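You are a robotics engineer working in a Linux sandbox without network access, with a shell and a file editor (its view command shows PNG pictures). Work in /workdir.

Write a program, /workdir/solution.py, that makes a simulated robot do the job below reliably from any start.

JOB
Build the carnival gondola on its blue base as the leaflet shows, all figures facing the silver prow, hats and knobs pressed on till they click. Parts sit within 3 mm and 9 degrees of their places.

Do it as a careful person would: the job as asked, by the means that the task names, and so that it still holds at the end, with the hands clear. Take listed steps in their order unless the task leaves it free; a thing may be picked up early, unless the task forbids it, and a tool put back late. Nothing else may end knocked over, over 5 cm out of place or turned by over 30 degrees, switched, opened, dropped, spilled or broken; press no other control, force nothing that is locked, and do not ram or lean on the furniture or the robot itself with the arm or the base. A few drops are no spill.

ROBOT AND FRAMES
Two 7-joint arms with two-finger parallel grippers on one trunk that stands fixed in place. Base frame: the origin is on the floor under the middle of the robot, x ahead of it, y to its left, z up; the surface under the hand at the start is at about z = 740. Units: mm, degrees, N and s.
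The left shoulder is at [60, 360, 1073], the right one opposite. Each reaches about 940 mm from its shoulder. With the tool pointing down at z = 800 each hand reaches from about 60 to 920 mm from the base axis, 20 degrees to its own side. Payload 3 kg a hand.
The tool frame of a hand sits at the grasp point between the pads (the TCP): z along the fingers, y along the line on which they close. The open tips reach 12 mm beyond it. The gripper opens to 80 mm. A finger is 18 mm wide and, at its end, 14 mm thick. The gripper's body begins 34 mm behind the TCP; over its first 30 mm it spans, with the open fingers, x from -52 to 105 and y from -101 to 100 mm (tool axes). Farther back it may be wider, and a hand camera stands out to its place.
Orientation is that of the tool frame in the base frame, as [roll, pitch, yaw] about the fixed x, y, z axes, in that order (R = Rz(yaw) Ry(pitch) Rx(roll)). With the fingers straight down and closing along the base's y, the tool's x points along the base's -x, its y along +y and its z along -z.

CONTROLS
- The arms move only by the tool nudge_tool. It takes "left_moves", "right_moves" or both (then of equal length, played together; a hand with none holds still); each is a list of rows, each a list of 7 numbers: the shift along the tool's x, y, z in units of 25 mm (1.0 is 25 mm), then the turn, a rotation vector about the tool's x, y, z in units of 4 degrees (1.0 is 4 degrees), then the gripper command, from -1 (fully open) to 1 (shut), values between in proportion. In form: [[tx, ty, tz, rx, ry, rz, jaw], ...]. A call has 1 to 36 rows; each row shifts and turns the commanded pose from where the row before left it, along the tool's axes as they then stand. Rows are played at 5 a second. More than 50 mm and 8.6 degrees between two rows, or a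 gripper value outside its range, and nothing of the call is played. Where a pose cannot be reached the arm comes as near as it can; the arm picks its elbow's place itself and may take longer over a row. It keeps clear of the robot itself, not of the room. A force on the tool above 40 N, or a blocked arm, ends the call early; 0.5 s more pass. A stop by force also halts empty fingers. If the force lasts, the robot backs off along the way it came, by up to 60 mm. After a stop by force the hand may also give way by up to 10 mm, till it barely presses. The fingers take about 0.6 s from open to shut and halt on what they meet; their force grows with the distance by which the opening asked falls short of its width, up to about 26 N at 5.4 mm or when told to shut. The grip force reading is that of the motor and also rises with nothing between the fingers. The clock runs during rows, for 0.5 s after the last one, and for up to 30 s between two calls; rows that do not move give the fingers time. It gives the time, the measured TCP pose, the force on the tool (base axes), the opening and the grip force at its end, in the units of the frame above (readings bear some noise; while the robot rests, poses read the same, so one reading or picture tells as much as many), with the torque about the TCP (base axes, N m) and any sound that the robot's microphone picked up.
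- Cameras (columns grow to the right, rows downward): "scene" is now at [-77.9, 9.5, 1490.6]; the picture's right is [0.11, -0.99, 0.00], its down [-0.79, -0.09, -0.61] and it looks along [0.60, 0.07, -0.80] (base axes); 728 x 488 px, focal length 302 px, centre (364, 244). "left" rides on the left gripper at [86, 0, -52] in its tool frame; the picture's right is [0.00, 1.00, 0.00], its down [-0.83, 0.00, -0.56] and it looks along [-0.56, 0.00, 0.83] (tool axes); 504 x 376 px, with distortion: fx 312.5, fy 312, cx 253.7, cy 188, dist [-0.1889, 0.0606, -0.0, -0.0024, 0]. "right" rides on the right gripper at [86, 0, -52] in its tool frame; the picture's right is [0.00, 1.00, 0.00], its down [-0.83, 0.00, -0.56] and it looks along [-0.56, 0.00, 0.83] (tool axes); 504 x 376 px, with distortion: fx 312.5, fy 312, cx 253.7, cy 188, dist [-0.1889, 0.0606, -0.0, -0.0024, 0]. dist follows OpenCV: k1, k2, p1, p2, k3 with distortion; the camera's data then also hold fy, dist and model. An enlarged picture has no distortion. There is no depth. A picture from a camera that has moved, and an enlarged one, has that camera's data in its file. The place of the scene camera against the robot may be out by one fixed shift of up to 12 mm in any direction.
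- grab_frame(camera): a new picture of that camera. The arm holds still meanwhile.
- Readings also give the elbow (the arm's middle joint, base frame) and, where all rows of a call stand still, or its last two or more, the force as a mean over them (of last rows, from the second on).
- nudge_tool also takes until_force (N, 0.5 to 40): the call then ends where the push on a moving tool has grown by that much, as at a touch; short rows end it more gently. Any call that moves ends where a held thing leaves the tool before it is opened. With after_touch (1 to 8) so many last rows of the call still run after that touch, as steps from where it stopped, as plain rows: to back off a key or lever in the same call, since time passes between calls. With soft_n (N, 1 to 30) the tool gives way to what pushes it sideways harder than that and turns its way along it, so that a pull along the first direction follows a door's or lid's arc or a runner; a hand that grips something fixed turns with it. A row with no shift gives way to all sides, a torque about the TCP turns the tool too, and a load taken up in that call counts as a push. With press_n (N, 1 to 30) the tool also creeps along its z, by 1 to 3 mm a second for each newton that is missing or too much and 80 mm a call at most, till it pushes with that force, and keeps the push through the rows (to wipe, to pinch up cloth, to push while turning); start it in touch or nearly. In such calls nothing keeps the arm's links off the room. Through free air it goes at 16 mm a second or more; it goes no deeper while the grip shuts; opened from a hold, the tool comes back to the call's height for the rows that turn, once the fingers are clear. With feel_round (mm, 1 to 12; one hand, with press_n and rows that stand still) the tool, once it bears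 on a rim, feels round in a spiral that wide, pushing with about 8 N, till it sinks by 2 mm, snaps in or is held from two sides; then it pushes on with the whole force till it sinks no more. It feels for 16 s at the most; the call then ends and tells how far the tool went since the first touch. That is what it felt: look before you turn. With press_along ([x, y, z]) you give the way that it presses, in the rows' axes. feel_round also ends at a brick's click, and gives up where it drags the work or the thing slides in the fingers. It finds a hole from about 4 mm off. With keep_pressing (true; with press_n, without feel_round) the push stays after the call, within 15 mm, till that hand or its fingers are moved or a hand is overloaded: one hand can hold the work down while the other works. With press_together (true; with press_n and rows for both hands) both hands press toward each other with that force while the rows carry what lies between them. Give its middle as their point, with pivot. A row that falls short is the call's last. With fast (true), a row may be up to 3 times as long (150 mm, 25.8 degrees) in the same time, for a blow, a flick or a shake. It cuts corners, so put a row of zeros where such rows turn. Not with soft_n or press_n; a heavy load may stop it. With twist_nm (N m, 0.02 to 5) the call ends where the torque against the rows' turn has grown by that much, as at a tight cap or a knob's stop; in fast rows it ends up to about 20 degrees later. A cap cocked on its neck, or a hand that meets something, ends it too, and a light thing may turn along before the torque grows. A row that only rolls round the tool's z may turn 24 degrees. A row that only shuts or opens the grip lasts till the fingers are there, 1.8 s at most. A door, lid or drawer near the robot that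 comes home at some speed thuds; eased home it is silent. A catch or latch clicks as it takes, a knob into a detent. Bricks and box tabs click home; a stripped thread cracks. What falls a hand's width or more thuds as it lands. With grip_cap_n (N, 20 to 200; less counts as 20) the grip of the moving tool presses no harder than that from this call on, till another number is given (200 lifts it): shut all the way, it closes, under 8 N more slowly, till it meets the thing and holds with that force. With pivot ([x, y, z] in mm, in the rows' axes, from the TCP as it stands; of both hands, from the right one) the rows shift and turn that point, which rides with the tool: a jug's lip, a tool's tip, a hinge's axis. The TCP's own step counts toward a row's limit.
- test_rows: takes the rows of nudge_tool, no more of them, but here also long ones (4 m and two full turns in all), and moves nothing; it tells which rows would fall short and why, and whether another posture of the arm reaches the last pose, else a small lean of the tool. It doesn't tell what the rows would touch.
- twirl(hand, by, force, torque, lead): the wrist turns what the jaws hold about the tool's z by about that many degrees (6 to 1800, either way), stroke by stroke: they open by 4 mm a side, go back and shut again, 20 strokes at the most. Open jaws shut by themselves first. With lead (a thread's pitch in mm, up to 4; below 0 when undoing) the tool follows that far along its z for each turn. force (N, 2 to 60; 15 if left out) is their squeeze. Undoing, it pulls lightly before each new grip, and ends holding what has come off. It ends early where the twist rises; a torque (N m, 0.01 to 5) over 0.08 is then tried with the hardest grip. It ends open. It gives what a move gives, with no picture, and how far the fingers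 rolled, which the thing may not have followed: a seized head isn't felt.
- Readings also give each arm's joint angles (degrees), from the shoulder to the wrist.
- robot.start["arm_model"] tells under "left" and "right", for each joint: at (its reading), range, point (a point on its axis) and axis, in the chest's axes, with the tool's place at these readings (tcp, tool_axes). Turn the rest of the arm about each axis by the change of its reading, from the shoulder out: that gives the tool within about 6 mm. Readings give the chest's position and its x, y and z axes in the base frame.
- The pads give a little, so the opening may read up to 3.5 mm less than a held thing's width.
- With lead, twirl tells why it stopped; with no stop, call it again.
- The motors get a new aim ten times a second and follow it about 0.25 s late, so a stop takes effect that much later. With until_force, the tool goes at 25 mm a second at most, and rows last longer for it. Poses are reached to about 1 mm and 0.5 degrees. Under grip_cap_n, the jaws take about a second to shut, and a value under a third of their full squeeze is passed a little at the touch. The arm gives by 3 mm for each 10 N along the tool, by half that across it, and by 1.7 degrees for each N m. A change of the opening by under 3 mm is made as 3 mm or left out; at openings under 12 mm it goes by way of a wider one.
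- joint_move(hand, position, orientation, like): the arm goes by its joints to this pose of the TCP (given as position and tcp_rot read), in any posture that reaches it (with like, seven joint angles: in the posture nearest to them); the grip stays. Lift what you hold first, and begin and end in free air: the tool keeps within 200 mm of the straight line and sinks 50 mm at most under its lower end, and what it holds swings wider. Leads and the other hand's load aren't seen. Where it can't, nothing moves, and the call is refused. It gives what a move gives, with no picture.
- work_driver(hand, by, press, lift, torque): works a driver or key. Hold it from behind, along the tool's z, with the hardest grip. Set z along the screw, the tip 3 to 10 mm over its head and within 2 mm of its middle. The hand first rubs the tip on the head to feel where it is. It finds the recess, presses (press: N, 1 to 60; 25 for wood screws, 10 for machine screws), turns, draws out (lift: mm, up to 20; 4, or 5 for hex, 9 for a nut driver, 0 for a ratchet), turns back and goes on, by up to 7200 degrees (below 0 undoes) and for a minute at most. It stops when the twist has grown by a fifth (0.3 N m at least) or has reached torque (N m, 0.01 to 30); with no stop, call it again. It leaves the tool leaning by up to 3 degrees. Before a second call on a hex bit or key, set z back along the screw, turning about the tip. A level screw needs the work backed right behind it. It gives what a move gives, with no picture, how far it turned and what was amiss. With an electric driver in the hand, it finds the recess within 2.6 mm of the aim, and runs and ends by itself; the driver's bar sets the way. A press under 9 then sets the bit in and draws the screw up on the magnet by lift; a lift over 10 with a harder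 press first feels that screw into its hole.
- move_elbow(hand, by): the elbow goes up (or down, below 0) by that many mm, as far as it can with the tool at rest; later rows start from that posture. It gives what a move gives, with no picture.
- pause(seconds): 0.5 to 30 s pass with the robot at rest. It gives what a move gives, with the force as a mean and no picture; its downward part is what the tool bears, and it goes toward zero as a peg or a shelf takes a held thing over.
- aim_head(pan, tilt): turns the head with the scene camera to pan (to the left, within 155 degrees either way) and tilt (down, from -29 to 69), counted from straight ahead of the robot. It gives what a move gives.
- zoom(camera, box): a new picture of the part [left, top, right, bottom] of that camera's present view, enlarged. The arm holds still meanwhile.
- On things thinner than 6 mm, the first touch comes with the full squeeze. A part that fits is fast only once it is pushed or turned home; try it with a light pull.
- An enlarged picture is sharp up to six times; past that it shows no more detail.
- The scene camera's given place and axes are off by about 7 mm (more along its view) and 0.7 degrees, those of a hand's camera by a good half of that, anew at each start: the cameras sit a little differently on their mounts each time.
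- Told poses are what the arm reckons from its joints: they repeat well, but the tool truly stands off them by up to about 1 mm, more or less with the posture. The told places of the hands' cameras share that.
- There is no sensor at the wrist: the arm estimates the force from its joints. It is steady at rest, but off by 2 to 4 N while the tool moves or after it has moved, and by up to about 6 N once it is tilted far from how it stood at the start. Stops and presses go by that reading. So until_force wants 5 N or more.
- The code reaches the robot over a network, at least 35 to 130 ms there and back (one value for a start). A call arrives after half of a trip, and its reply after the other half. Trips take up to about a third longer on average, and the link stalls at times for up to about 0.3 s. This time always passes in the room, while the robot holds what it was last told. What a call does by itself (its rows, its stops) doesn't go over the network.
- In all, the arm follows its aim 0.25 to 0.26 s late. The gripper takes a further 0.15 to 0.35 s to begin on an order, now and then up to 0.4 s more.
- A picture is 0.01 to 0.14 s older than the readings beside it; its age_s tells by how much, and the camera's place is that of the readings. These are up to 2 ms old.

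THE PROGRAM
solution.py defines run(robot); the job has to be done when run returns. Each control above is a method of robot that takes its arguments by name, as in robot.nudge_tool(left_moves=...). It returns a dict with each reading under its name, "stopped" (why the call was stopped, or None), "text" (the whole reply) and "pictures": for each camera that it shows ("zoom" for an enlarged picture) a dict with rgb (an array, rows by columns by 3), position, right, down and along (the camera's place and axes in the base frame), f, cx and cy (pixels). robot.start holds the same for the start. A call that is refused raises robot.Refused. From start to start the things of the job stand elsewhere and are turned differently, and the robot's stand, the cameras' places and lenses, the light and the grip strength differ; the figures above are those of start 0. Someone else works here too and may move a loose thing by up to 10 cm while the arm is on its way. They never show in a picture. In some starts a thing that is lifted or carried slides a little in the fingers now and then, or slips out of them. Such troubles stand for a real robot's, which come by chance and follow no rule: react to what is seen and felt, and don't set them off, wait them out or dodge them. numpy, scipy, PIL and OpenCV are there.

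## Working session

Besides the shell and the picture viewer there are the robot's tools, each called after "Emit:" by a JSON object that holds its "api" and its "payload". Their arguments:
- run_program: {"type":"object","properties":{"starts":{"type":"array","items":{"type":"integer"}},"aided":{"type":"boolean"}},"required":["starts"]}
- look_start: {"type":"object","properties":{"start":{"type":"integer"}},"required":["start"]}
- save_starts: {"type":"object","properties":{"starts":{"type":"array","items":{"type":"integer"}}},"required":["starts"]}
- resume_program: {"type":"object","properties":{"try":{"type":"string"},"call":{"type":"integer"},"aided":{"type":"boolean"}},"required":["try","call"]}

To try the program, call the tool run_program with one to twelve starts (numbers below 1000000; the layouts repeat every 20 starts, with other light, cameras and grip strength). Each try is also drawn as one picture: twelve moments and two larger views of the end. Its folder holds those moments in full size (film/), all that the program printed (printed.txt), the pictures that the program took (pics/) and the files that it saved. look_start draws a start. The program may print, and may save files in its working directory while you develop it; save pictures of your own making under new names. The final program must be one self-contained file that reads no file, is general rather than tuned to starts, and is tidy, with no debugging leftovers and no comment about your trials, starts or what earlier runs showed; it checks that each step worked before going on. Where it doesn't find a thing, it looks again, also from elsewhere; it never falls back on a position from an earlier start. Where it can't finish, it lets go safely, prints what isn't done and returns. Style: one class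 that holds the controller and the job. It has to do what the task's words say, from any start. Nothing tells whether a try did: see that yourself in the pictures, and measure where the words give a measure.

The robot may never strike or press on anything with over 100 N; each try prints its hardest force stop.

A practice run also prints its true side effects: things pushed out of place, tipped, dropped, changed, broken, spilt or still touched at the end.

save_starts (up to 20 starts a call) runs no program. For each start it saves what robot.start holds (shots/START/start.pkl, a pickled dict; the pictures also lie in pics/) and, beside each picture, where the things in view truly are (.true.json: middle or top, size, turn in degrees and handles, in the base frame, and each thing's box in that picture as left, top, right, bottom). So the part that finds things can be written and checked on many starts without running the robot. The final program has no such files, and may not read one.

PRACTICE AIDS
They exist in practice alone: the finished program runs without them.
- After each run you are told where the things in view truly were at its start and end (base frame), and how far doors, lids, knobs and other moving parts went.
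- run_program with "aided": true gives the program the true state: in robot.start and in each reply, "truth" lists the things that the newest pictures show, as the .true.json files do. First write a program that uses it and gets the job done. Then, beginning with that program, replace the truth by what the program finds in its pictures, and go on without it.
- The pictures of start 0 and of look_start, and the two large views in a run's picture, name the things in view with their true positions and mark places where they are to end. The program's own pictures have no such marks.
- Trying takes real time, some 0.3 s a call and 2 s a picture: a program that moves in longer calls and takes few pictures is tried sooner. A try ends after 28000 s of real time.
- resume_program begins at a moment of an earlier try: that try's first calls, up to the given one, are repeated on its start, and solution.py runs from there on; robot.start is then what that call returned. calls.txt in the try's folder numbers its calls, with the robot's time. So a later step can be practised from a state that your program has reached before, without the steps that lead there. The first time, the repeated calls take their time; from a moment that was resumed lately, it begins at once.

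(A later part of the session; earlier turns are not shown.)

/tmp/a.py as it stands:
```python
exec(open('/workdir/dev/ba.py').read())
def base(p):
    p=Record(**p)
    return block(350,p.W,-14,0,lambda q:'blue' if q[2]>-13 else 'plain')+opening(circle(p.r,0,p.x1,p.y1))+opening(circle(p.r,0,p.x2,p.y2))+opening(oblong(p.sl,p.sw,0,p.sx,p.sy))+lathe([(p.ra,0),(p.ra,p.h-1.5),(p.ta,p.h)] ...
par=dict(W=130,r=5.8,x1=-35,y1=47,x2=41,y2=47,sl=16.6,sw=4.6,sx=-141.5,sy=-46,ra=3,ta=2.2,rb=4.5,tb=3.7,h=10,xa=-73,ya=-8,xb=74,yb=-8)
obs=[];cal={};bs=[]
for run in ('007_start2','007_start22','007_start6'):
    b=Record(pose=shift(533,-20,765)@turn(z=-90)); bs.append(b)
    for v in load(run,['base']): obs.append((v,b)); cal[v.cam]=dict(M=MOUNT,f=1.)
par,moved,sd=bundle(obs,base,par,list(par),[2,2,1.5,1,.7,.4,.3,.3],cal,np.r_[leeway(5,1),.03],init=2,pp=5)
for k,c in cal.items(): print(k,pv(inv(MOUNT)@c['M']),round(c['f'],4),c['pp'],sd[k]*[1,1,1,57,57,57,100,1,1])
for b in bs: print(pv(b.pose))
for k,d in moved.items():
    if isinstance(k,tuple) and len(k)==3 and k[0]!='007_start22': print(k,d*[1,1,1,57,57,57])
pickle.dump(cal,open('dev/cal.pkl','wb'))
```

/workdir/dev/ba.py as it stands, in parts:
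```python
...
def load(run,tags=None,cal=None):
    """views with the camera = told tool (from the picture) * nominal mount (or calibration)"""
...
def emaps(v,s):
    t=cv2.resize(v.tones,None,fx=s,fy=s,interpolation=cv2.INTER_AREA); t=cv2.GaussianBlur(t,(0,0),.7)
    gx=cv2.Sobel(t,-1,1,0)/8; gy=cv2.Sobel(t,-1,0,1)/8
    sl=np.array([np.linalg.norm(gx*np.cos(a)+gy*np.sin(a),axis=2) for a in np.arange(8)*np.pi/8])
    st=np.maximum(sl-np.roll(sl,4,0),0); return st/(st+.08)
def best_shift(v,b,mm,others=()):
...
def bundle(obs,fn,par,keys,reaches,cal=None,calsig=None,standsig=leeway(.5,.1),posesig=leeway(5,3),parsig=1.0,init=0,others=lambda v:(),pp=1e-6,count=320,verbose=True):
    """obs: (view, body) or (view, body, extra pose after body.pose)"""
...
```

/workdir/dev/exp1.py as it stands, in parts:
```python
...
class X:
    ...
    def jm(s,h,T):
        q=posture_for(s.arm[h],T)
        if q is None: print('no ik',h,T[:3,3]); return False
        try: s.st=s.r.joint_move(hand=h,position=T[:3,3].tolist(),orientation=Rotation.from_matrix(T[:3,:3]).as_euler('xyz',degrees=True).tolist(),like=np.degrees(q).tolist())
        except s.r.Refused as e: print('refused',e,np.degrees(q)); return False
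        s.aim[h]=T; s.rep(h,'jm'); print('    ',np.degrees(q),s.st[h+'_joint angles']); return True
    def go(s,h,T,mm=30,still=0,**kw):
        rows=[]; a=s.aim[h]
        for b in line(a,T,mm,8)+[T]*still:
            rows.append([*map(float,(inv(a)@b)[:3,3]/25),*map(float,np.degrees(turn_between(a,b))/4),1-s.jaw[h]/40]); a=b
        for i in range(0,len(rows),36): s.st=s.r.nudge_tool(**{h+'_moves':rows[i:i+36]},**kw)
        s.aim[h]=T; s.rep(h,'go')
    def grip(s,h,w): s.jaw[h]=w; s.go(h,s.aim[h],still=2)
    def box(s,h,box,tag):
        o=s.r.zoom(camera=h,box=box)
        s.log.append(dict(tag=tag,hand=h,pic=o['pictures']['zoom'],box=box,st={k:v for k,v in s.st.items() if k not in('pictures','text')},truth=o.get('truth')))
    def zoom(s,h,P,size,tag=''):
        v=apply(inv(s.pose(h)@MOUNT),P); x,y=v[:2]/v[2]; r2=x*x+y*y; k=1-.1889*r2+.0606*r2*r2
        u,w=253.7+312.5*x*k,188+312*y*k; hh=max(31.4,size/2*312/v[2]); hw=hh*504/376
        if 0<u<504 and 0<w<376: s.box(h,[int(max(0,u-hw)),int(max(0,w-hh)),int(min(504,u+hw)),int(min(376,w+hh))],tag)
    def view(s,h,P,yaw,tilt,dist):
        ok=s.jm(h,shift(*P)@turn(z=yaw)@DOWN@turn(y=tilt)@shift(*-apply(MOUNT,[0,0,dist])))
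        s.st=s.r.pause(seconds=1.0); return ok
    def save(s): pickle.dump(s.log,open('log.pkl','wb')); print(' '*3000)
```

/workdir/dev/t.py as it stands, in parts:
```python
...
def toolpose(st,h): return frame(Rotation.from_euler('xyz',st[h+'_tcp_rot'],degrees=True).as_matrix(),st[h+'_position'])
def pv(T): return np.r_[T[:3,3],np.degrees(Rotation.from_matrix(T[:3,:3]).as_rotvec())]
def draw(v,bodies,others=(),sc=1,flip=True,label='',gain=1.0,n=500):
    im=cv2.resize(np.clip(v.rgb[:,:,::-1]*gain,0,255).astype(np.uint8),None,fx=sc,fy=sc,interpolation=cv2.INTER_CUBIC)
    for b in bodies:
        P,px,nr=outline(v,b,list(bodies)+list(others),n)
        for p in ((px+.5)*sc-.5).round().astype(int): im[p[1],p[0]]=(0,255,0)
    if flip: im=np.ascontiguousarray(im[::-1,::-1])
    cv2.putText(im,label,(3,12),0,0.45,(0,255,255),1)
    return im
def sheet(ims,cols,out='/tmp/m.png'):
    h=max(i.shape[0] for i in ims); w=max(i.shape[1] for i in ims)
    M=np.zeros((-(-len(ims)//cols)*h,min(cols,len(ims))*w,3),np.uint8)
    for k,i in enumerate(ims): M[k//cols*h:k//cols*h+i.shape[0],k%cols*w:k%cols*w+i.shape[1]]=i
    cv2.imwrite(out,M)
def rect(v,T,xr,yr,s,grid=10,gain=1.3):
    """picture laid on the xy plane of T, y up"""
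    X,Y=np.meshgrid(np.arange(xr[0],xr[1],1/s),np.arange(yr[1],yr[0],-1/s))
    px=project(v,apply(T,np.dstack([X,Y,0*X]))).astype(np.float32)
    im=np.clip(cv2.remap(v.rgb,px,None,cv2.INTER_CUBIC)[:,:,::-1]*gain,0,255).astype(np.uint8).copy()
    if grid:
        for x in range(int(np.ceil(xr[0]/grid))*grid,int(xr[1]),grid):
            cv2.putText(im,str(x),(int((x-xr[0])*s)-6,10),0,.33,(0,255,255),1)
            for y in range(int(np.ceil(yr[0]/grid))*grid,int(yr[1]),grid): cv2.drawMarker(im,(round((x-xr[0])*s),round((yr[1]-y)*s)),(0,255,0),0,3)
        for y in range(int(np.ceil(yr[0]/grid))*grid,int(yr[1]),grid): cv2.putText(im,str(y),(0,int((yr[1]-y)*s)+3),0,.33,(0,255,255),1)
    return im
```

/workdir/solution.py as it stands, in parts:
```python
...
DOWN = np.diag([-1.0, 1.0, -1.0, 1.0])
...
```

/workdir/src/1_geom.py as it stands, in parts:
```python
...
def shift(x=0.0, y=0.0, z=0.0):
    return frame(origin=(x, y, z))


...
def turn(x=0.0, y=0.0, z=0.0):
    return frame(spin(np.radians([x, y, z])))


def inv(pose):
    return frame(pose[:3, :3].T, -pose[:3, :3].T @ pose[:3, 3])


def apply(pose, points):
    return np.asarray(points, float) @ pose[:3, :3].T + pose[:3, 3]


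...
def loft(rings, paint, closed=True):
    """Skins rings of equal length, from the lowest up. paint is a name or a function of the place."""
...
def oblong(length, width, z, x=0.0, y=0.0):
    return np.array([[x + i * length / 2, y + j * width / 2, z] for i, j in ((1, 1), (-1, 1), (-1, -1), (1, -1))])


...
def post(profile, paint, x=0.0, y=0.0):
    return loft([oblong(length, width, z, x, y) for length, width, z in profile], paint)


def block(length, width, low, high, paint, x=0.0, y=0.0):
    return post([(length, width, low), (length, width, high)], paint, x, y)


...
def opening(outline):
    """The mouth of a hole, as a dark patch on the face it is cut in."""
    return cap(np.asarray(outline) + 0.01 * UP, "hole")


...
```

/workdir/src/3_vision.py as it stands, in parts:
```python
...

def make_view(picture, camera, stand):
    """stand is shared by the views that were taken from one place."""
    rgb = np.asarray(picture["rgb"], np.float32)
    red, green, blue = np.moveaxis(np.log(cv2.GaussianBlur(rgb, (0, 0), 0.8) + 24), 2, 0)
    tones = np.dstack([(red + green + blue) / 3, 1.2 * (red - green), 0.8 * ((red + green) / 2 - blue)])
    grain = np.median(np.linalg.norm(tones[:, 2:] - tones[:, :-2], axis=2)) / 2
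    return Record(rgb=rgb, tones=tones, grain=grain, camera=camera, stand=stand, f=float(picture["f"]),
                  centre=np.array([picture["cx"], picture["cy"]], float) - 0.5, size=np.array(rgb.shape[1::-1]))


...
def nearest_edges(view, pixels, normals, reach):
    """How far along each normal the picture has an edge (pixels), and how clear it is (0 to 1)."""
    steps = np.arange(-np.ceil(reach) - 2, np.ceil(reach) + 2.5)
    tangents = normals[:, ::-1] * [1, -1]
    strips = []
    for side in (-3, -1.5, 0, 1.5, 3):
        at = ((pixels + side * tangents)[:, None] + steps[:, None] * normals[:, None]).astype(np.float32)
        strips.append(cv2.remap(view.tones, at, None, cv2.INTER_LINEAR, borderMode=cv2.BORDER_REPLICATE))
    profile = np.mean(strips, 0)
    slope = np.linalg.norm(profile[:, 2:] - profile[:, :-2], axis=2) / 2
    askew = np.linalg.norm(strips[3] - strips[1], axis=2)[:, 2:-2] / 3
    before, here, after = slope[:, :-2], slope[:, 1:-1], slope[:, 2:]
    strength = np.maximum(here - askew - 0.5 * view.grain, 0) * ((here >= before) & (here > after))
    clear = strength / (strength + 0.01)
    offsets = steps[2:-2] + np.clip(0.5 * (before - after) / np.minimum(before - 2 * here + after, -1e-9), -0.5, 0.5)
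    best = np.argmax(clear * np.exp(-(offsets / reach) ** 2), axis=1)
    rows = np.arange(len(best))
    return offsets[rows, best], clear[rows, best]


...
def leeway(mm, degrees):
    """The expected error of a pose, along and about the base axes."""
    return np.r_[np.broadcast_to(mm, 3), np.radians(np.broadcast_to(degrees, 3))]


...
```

```bash
cd /workdir
python3 - <<'E'
s=open('src/3_vision.py').read()
s=s.replace('''    red, green, blue = np.moveaxis(np.log(cv2.GaussianBlur(rgb, (0, 0), 0.8) + 24), 2, 0)
    tones = np.dstack([(red + green + blue) / 3, 1.2 * (red - green), 0.8 * ((red + green) / 2 - blue)])
''','''    tones = cv2.transform(cv2.GaussianBlur(rgb, (0, 0), 0.8), TONES)
''')
s=s.replace('''

def make_view(''','''
TONES = np.array([[1 / 3, 1 / 3, 1 / 3], [1.0, -1.0, 0.0], [0.4, 0.4, -0.8]])  # brightness, redness, yellowness


def make_view(''',1)
s=s.replace('''    clear = strength / (strength + 0.01)
''','''    clear = strength / (strength + 0.01 * (profile[:, 2:-2, 0] + 24))
''')
open('src/3_vision.py','w').write(s)
s=open('dev/ba.py').read()
s=s.replace("st/(st+.08)","st/(st+.08*(t[...,0]+24))")
open('dev/ba.py','w').write(s)
E
sed -i 's/,\.03\],init=2,pp=5)/,1e-6],init=2)/; s/533,-20,765/533,-20,767/; /isinstance(k,tuple)/d; /^for k,d in moved/d' /tmp/a.py; python3 /tmp/a.py | tail -11
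cat > /tmp/b.py <<'E'
exec(open('/workdir/dev/ba.py').read())
cal=pickle.load(open('dev/cal.pkl','rb'))
V=load('007_start22',['grip'],cal)
ims=[]
for v,R in ((V[0],turn(x=-90)),(V[2],turn(z=90)@turn(x=-90))):
    T=toolpose(v.st,'right'); print(apply(inv(T),v.camera[:3,3])); ims.append(rect(v,T@R,(-120,130),(-20,150),3.6,10))
F=load('007_start22',['fing'],cal)
ims.append(draw(F[0],[],sc=1.7,gain=1.5)); ims.append(draw(F[4],[],sc=1.7,gain=1.5))
sheet(ims,2)
V=load('007_start22',['hull'],cal); ims=[]
for z in (780,):
  for k in (0,4,8,12):
    im=np.max([rect(v,shift(396,-20,z)@turn(z=-90),(-155,155),(-32,32),6,10,2) for v in V[k:k+4]],0); ims.append(im); print(V[k].camera[:3,3])
sheet(ims,1,'/tmp/m2.png')
E
python3 /tmp/b.py
```

```text
it 7 median |res| px 0.071
W=130.02, r=5.69, x1=-35.02, y1=47.00, x2=40.00, y2=47.00, sl=16.16, sw=4.36, sx=-139.99, sy=-45.98, ra=2.94, ta=2.01, rb=4.46, tb=3.54, h=8.04, xa=-72.00, ya=-8.00, xb=72.00, yb=-7.99
('2', 'right') [ 2.86  1.19 -4.72 -0.23 -0.22 -0.3 ] 1.0 [ 0. -0.] [0.28 0.31 0.36 0.04 0.05 0.06 0.   0.   0.  ]
('2', 'left') [-0.86 -3.56 10.38 -0.51 -0.28  0.04] 1.0 [ 0. -0.] [0.27 0.3  0.36 0.04 0.05 0.06 0.   0.   0.  ]
('22', 'right') [-1.98  0.97 -1.62 -0.05  0.17 -0.04] 1.0 [ 0. -0.] [0.28 0.3  0.36 0.04 0.05 0.06 0.   0.   0.  ]
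('22', 'left') [-2.52 -1.84  1.45 -0.28 -0.12  0.09] 1.0 [-0.  0.] [0.28 0.3  0.36 0.04 0.05 0.06 0.   0.   0.  ]
('6', 'right') [-0.17  3.08 -2.08 -0.14  0.04 -0.32] 1.0 [0. 0.] [0.28 0.3  0.36 0.04 0.05 0.07 0.   0.   0.  ]
('6', 'left') [-0.24 -0.55 -3.84 -0.41 -0.06  0.14] 1.0 [-0. -0.] [0.28 0.31 0.36 0.04 0.05 0.06 0.   0.   0.  ]
[532.61 -19.68 766.8    0.01   0.07 -90.  ]
[533.25 -19.83 766.49   0.09  -0.06 -89.99]
[533.06 -20.04 767.01   0.01  -0.01 -89.98]
[  3.28 348.88 -51.8 ]
[-348.7     2.96  -54.11]
[ 395.6   -21.74 1031.3 ]
[569.01 -48.5  960.81]
[ 398.1  -134.35 1037.26]
[ 393.01  -23.1  1028.5 ]
```

View /tmp/m.png

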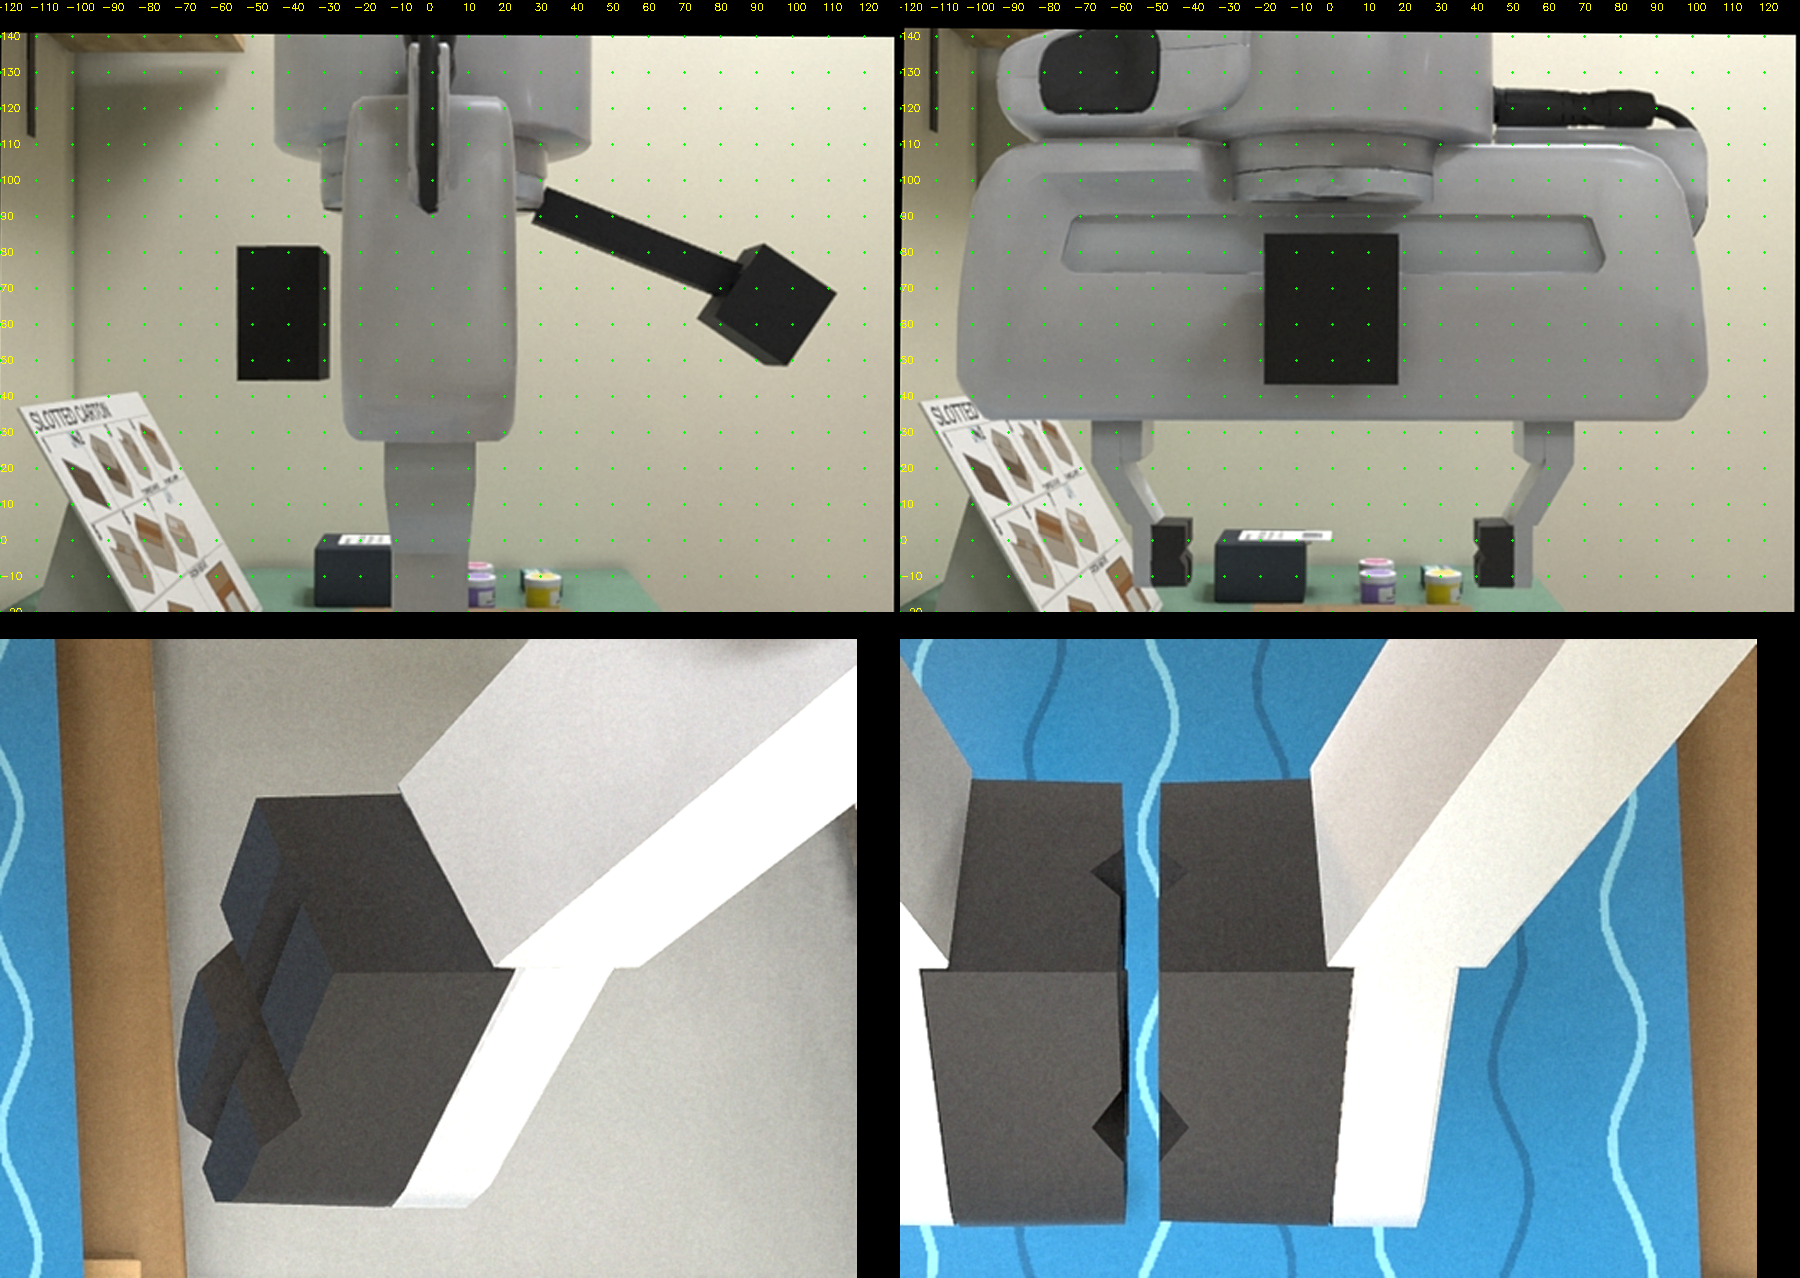

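View /tmp/m2.png

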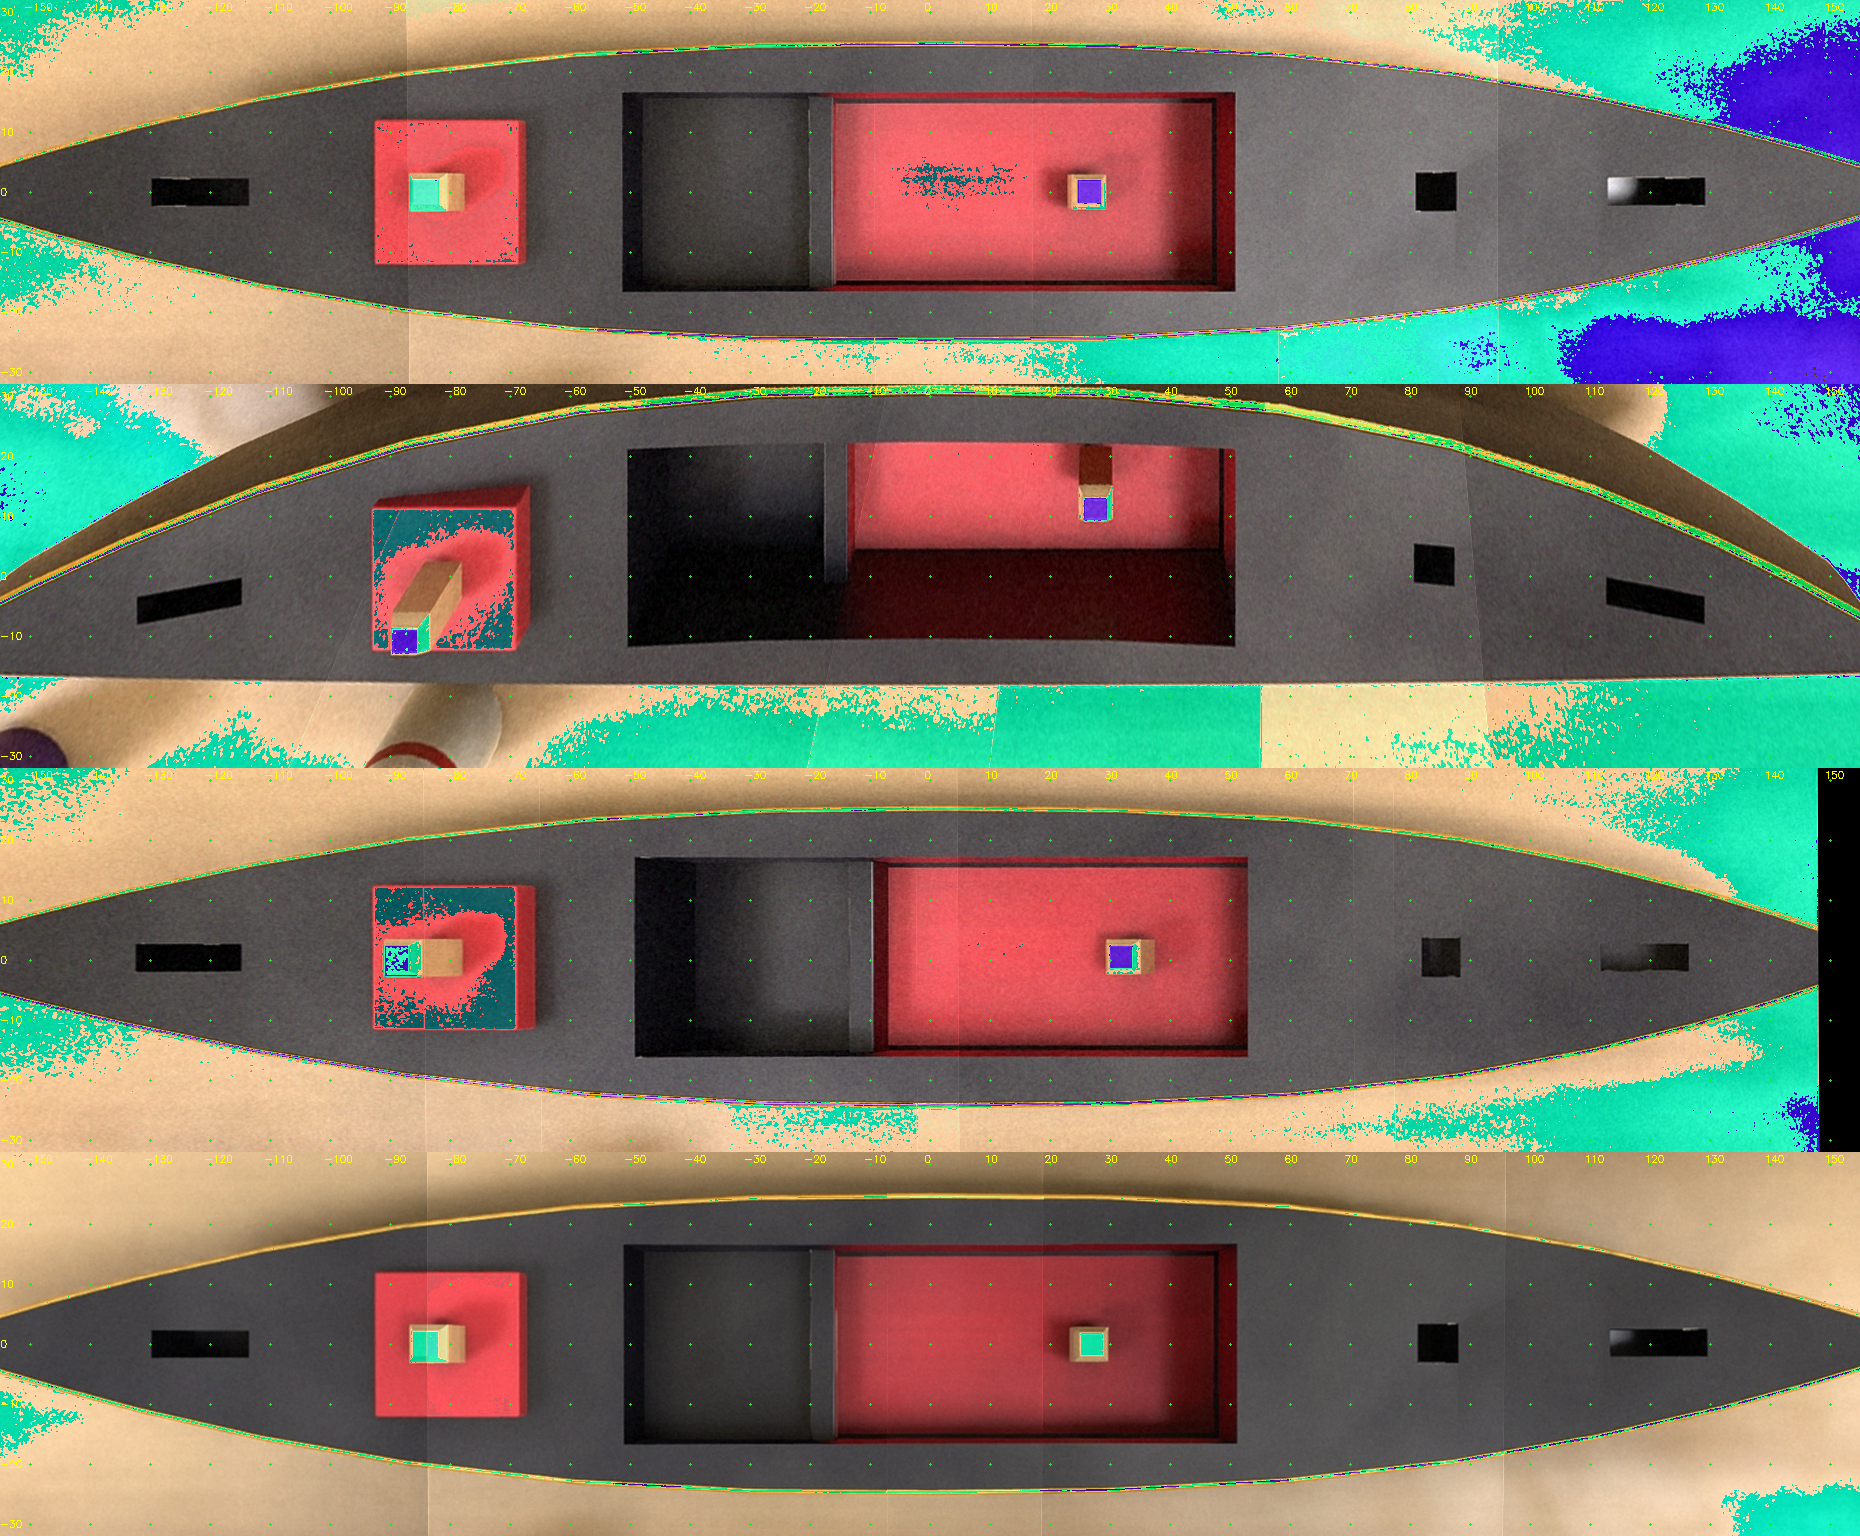

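```bash
cd /workdir
sed -i 's/cv2.remap(v.rgb,px/cv2.remap(v.rgb.astype(np.float32),px/; s/np.clip(v.rgb\[:,:,::-1\]\*gain/np.clip(v.rgb[:,:,::-1]*float(gain)/' dev/t.py
cat > /tmp/b.py <<'E'
exec(open('/workdir/dev/ba.py').read())
cal=pickle.load(open('dev/cal.pkl','rb'))
def hull(q):
    p=Record(**q); xs=[0,30,60,88,110,128,141,150]
    W=[q[f'w{i}'] for i in range(8)]; Z=[q[f'z{i}'] for i in range(8)]; K=[0,0,0,0,q['k4'],q['k5'],q['k6'],q['k7']]
    def ring(x,floor=None):
        w,z,k=(np.interp(abs(x),xs,a) for a in (W,Z,K)); ww=p.ww if abs(x)<55 else .6*w; f=z if floor is None else floor
        return [(x,y,h) for y,h in [(-w*p.b,k),(w*p.b,k),(w,z),(ww,z),(ww,f),(-ww,f),(-ww,z),(-w,z)]]
    rings=[ring(-x) for x in xs[:1:-1]]+[ring(p.xa),ring(p.xa,p.fl),ring(-30,p.fl),ring(0,p.fl),ring(30,p.fl),ring(p.xb,p.fl),ring(p.xb)]+[ring(x) for x in xs[2:]]
    def mouth(l,w,x):
        o=oblong(l,w,0,x); o[:,2]=np.interp(abs(o[:,0]),xs,Z); return opening(o)
    peg=lambda x,z,t: post([(p.pw,p.pw,z),(p.pw,p.pw,t-p.pc),(p.pt,p.pt,t)],'wood',x)
    return loft(rings,'black')+mouth(p.s1l,p.sw,p.s1)+mouth(p.s2l,p.sw,p.s2)+mouth(p.lw,p.lw,p.lx)+block(p.rl,p.rl,24,p.rz,'red',p.rx)+peg(p.p1,p.rz,p.t1)+peg(p.p2,p.fl,p.t2)+block(p.dl,2*p.ww,p.fl,p.dz,'black',p.dx)
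par=dict(w0=24.6,w1=24.4,w2=23,w3=20,w4=15.8,w5=11.5,w6=7.5,w7=4.5,z0=24,z1=24.3,z2=25.5,z3=28,z4=30.8,z5=33.6,z6=36,z7=38,k4=5,k5=14,k6=23,k7=31,b=.65,ww=16.8,xa=-52,xb=52,fl=7,s1l=15.5,s2l=15.5,sw=4.5,s1=-120,s2=120,lw=6.5,lx=85,rl=24,rz=31,rx=-80,p1=-80,t1=43,p2=28,t2=19,pw=6,pc=2,pt=4.2,dl=4,dz=14,dx=-19)
obs=[];bs=[]
for run in ('007_start2','007_start22','007_start6'):
    b=Record(pose=shift(396,-20,751)@turn(z=-90)); bs.append(b)
    for v in load(run,['hull'],cal): obs.append((v,b))
par,moved,sd=bundle(obs,hull,par,[k for k in par if k!='z0'],[2,1.5,1.5,1,.7,.5,.4,.3],verbose=False,posesig=leeway(2,[.05,.05,1]),parsig=3)
for b in bs: print(pv(b.pose))
sheet([draw(v,[b],gain=1.6) for v,b in obs[28:32]+obs[33:35]],3)

def finger(q):
    p=Record(**q)
    sec=lambda x,a,b,z: oblong(2*x,b-a,z,0,(a+b)/2)
    return loft([sec(p.x0,p.i0,p.m0,p.z0),sec(p.x1,p.i1,p.m1,p.z1)],'black')+loft([sec(p.x3,p.a3,p.b3,-22),sec(p.x0,p.a2,p.b2,p.z0),sec(p.x0,p.m0+.01,p.b0,p.z0+.01),sec(p.x1,p.m1+.01,p.b1,p.z1)],'white')
par=dict(x0=8.9,x1=8.5,x3=10.4,i0=0,i1=0,m0=8.5,m1=8.5,z0=-5.3,z1=12,a2=7.5,b2=14.5,a3=18,b3=26,b0=13.3,b1=13.3)
obs=[]
for run in ('007_start2','007_start22','007_start6'):
    for k,v in enumerate(load(run,['fing'],cal)):
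        w=v.st[v.hand+'_width']; v.camera=cal[v.cam]['M']; v.tool=np.eye(4); v.stand=v.cam+('s',); 
        obs.append((v,Record(pose=turn(z=180*(1-k%2))@shift(0,w/2,0))))
par,moved,sd=bundle(obs,finger,par,list(par),[1,.7,.5,.3,.2,.15,.15],verbose=False,posesig=leeway([1e-3,.05,1e-3],1e-3),standsig=leeway(.3,.06))
for k,d in moved.items():
    if isinstance(k,tuple): print(k,d*[1,1,1,57,57,57],sd[k]*[1,1,1,57,57,57])
print([(v.st[v.hand+'_width'],round(float(moved[id(b)][1]),2)) for v,b in obs[:24]])
sheet([draw(v,[b],gain=1.3,sc=1.3) for v,b in obs[16:17]+obs[19:21]],3,'/tmp/m2.png')
E
python3 /tmp/b.py; python3 -c "
import cv2,numpy as np
a=cv2.imread('/tmp/m.png');b=cv2.imread('/tmp/m2.png');b=cv2.resize(b,(a.shape[1],b.shape[0]*a.shape[1]//b.shape[1]),interpolation=cv2.INTER_AREA);cv2.imwrite('/tmp/m.png',np.vstack([a,b]))"
```

```text
it 7 median |res| px 0.132
w0=24.91, w1=24.60, w2=22.91, w3=19.42, w4=15.09, w5=10.36, w6=6.20, w7=2.93, z1=24.18, z2=25.60, z3=28.66, z4=32.47, z5=36.61, z6=40.17, z7=43.05, k4=4.68(+-0.16), k5=13.83(+-0.12), k6=22.93(+-0.13), k7=30.48(+-0.18), b=0.72, ww=16.97, xa=-51.94, xb=52.05, fl=7.26, s1l=14.27, s2l=14.30, sw=4.36, s1=-119.00, s2=119.06, lw=6.50, lx=85.14, rl=23.94, rz=30.93, rx=-79.94, p1=-79.94, t1=41.12, p2=28.06, t2=18.11(+-0.08), pw=6.09, pc=1.53(+-0.12), pt=4.10, dl=4.18, dz=13.75(+-0.08), dx=-19.11
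[395.81 -19.57 750.75  -0.04   0.06 -89.98]
[396.29 -19.79 750.23  -0.01  -0.01 -89.96]
[396.13 -19.81 750.82  -0.04   0.02 -89.96]
it 6 median |res| px 0.365
x0=8.80, x1=8.61, x3=10.48, i0=-0.05, i1=-0.06, m0=9.39, m1=9.48, z0=-5.02(+-0.09), z1=10.28(+-0.09), a2=7.76, b2=15.43, a3=17.39, b3=25.11, b0=14.34, b1=14.26
('2', 'right', 's') [ 0.16  0.06  0.38  0.05  0.01 -0.03] [0.05 0.02 0.09 0.02 0.04 0.03]
('2', 'left', 's') [-0.29  0.01 -0.12 -0.04 -0.05  0.04] [0.05 0.02 0.09 0.02 0.05 0.03]
('22', 'right', 's') [-0.15  0.11 -0.23  0.06 -0.01  0.01] [0.05 0.02 0.09 0.02 0.04 0.03]
('22', 'left', 's') [-0.07 -0.01 -0.1  -0.06  0.    0.  ] [0.05 0.02 0.09 0.02 0.04 0.03]
('6', 'right', 's') [-0.07  0.07  0.44  0.06  0.01  0.03] [0.05 0.02 0.09 0.02 0.04 0.03]
('6', 'left', 's') [-0.13 -0.01 -0.2  -0.04  0.    0.05] [0.05 0.02 0.09 0.02 0.04 0.03]
[(80.0, -0.01), (80.0, 0.01), (40.0, -0.01), (40.0, 0.01), (2.1, 0.02), (2.1, -0.02), (80.0, -0.01), (80.0, 0.01), (80.0, -0.0), (80.0, -0.02), (40.0, 0.01), (40.0, -0.01), (2.1, 0.06), (2.1, -0.02), (80.0, -0.0), (80.0, -0.02), (80.0, -0.01), (80.0, 0.01), (40.0, -0.01), (40.0, 0.01), (2.0, -0.03), (2.0, 0.02), (80.0, 0.02), (80.0, -0.01)]
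```

View /tmp/m.png

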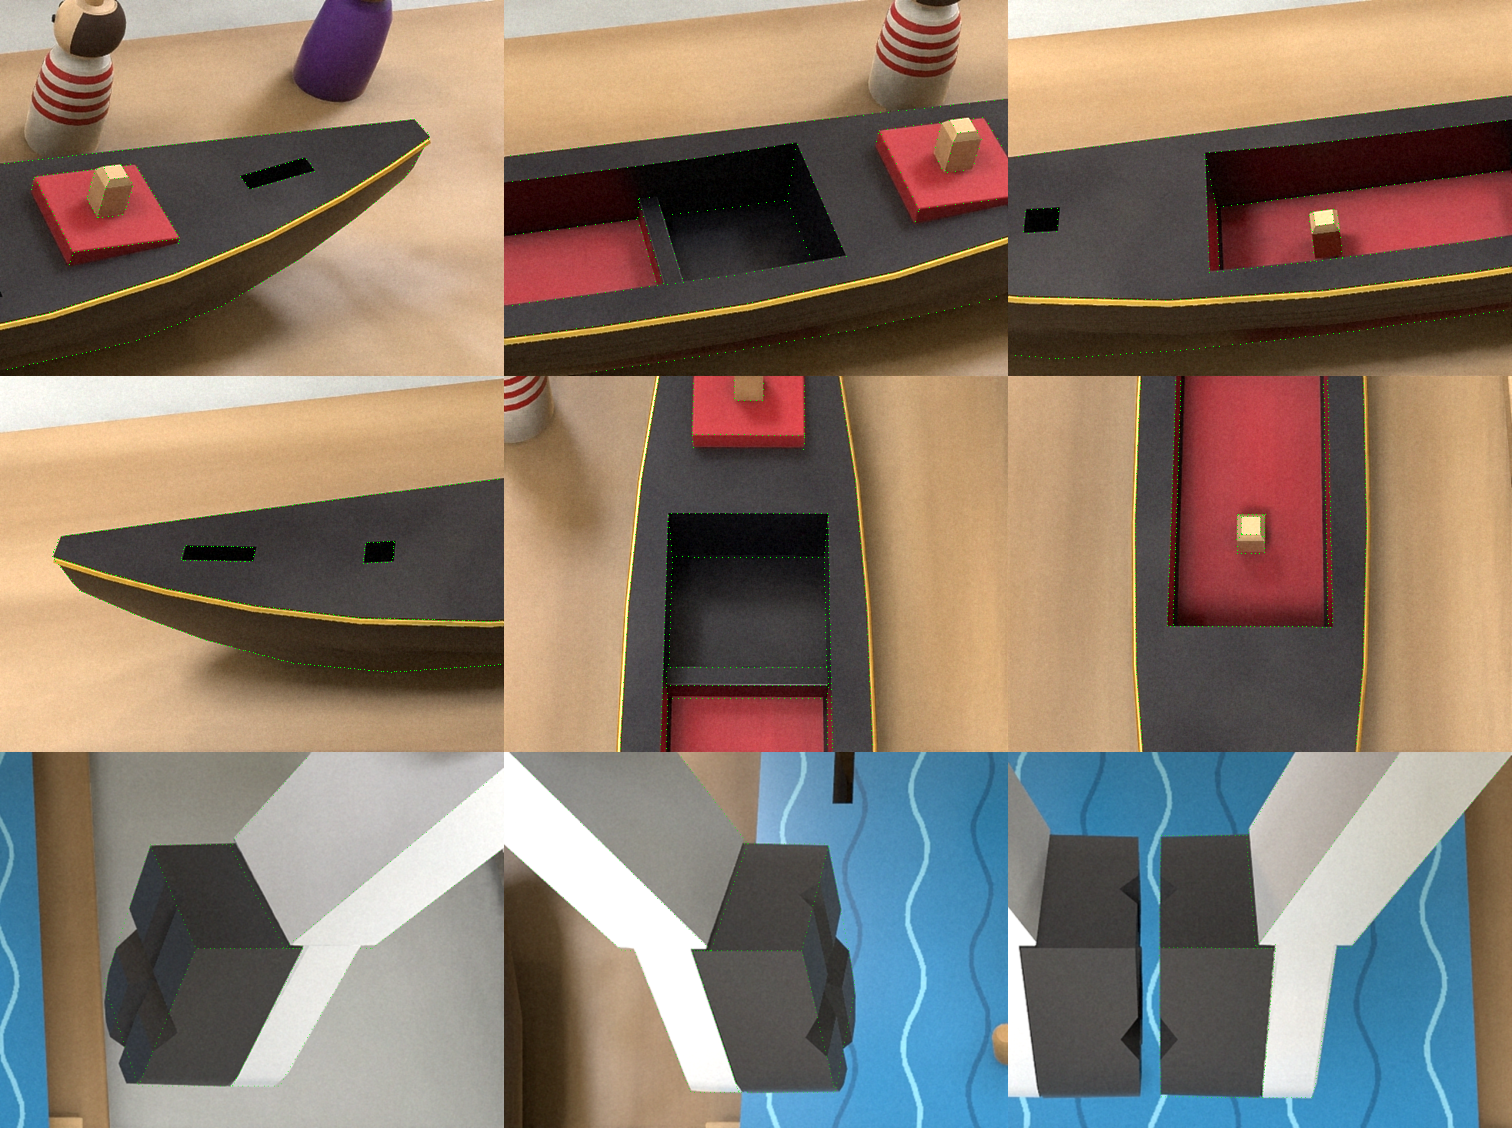

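```bash
cd /workdir; cp /tmp/b.py dev/fit_hull_finger.py
cat src/*.py dev/exp1.py > solution.py; cat >> solution.py <<'E'
def run(robot):
    x=X(robot)
    def show(h,name,P,yaw,w,foot,size,tilt=0):
        o='left' if h=='right' else 'right'; sg=1 if h=='left' else -1
        G=shift(*P)@turn(z=yaw)@DOWN; print('=====',name)
        x.jm(h,shift(0,0,150)@G); x.jaw[h]=w; x.go(h,shift(0,0,15)@G); x.go(h,G,mm=4); x.zoom(h,apply(G,[0,0,foot/2]),size,name+' before')
        x.grip(h,0); x.zoom(h,apply(G,[0,0,foot/2]),size,name+' held')
        x.go(h,shift(0,0,20)@G,mm=4); x.go(h,shift(0,0,200)@G)
        S=shift(500,sg*130,1040)@turn(z=-sg*(90 if name in('seat',) else 0))@DOWN
        x.jm(h,S); x.st=robot.pause(seconds=1)
        x.zoom(h,apply(S,[0,0,foot/2]),size,name+' own'); x.zoom(o,apply(S,[0,0,foot/2]),size*1.3,name+' side'); x.zoom(o,apply(S,[0,0,foot-8]),size*.6,name+' foot')
        if tilt:
            S2=shift(500,sg*130,1040)@turn(z=-sg*90)@DOWN@turn(y=-tilt)
            x.jm(h,S2); x.st=robot.pause(seconds=1); x.zoom(o,apply(S2,[0,0,foot]),size*.6,name+' under')
        x.jm(h,shift(0,0,200)@G); x.go(h,shift(0,0,20)@G); x.go(h,shift(0,0,.5)@G,mm=2,until_force=8); x.grip(h,w); x.go(h,shift(0,0,150)@G)
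    try:
        x.view('left',[500,-130,1010],-90,-55,330)
        show('right','comb',[583,-272,817],90,24,60,80)
        show('right','curl',[523,-261,806],90,24,50,65)
        show('right','oar',[463,-284,808],90,24,50,90)
        show('right','pole',[468,-365,845],0,30,90,100)
        show('right','lantern',[615,-318,790],13,35,38,50)
        x.jm('left',shift(450,380,1050)@DOWN)
        x.view('right',[500,130,1010],90,-55,330)
        show('left','man',[328,161,790],-6,40,38,55,40)
        show('left','straw',[600,244,766],0,40,15,40,40)
        show('left','black',[533,333,768.5],0,36,15,40,40)
        show('left','seat',[418.3,305.4,786],-6,24,35,70,40)
        G=shift(396,-20,773)@turn(z=-90)@DOWN; h='left'
        x.jaw[h]=70; x.jm(h,shift(0,0,150)@G); x.go(h,shift(0,0,15)@G); x.go(h,G,mm=4); x.grip(h,0); x.go(h,shift(0,0,150)@G,mm=15)
        x.jm('right',shift(450,-380,1050)@DOWN)
        S=shift(560,130,1050)@turn(x=-40)@DOWN; x.jm(h,S)
        x.view('right',[560,110,1030],90,-55,330)
        for s in (-72,72): x.zoom('right',apply(S,[s,0,22]),60,'hull under')
        x.box('left',[0,0,504,376],'hull own')
    finally:
        x.save()
E
```

```text
(no output)
```

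Emit:
{"api": "run_program", "payload": {"starts": [2], "aided": true}}

```text
start 2: the program ran to its end; ended at 276 s after 191 calls; force stops 3, the hardest at 120 N; side effects: go hull is still touched; picture: runs/008_start2/film.png
truly, at the start (base frame, mm): gondola hull middle [396.0, -20.0, 773.0], turned -90.0 degrees; red seat middle [417.0, 293.0, 772.0], turned -96.0 degrees; pink lady figure middle [435.0, 333.0, 776.0], turned 91.0 degrees; purple gentleman figure middle [328.0, 161.0, 776.0], turned 84.0 degrees; striped gondolier figure middle [339.0, 77.0, 776.0], turned -129.0 degrees; silver prow comb middle [583.0, -270.0, 793.0], turned -90.0 degrees; gold stern curl middle [523.0, -261.0, 783.0], turned -90.0 degrees; wooden oar middle [463.0, -280.0, 797.0], turned -90.0 degrees; little lantern middle [615.0, -318.0, 775.0], turned -77.0 degrees; red striped pole middle [533.0, -365.0, 810.0], turned -90.0 degrees; blue striped pole middle [468.0, -365.0, 810.0], turned -90.0 degrees; straw hat middle [600.0, 244.0, 756.0], turned 1.0 degrees; black hat middle [533.0, 329.0, 757.0], turned -90.0 degrees; gold knob middle [399.0, -363.0, 758.0], turned 32.0 degrees; gold knob middle [429.0, -255.0, 758.0], turned -157.0 degrees; canal base middle [533.0, -20.0, 763.0], turned -90.0 degrees
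truly, at the end (base frame, mm): gondola hull middle [561.0, 129.0, 1050.0], turned 0.0 degrees; red seat middle [417.0, 293.0, 772.0], turned -95.0 degrees; pink lady figure middle [435.0, 333.0, 776.0], turned 92.0 degrees; purple gentleman figure middle [328.0, 162.0, 776.0], turned 84.0 degrees; striped gondolier figure middle [339.0, 77.0, 776.0], turned -129.0 degrees; silver prow comb middle [583.0, -270.0, 793.0], turned -90.0 degrees; gold stern curl middle [523.0, -261.0, 783.0], turned -90.0 degrees; wooden oar middle [464.0, -280.0, 797.0], turned -90.0 degrees; little lantern middle [615.0, -318.0, 775.0], turned -77.0 degrees; red striped pole middle [533.0, -365.0, 810.0], turned -90.0 degrees; blue striped pole middle [468.0, -365.0, 810.0], turned -90.0 degrees; straw hat middle [600.0, 243.0, 756.0], turned 1.0 degrees; black hat middle [533.0, 329.0, 757.0], turned -90.0 degrees; canal base middle [533.0, -20.0, 763.0], turned -90.0 degrees; gondola work board middle [458.0, -20.0, 754.0], turned -90.0 degrees; gondola leaflet middle [839.0, -11.0, 873.0], turned -82.0 degrees
```

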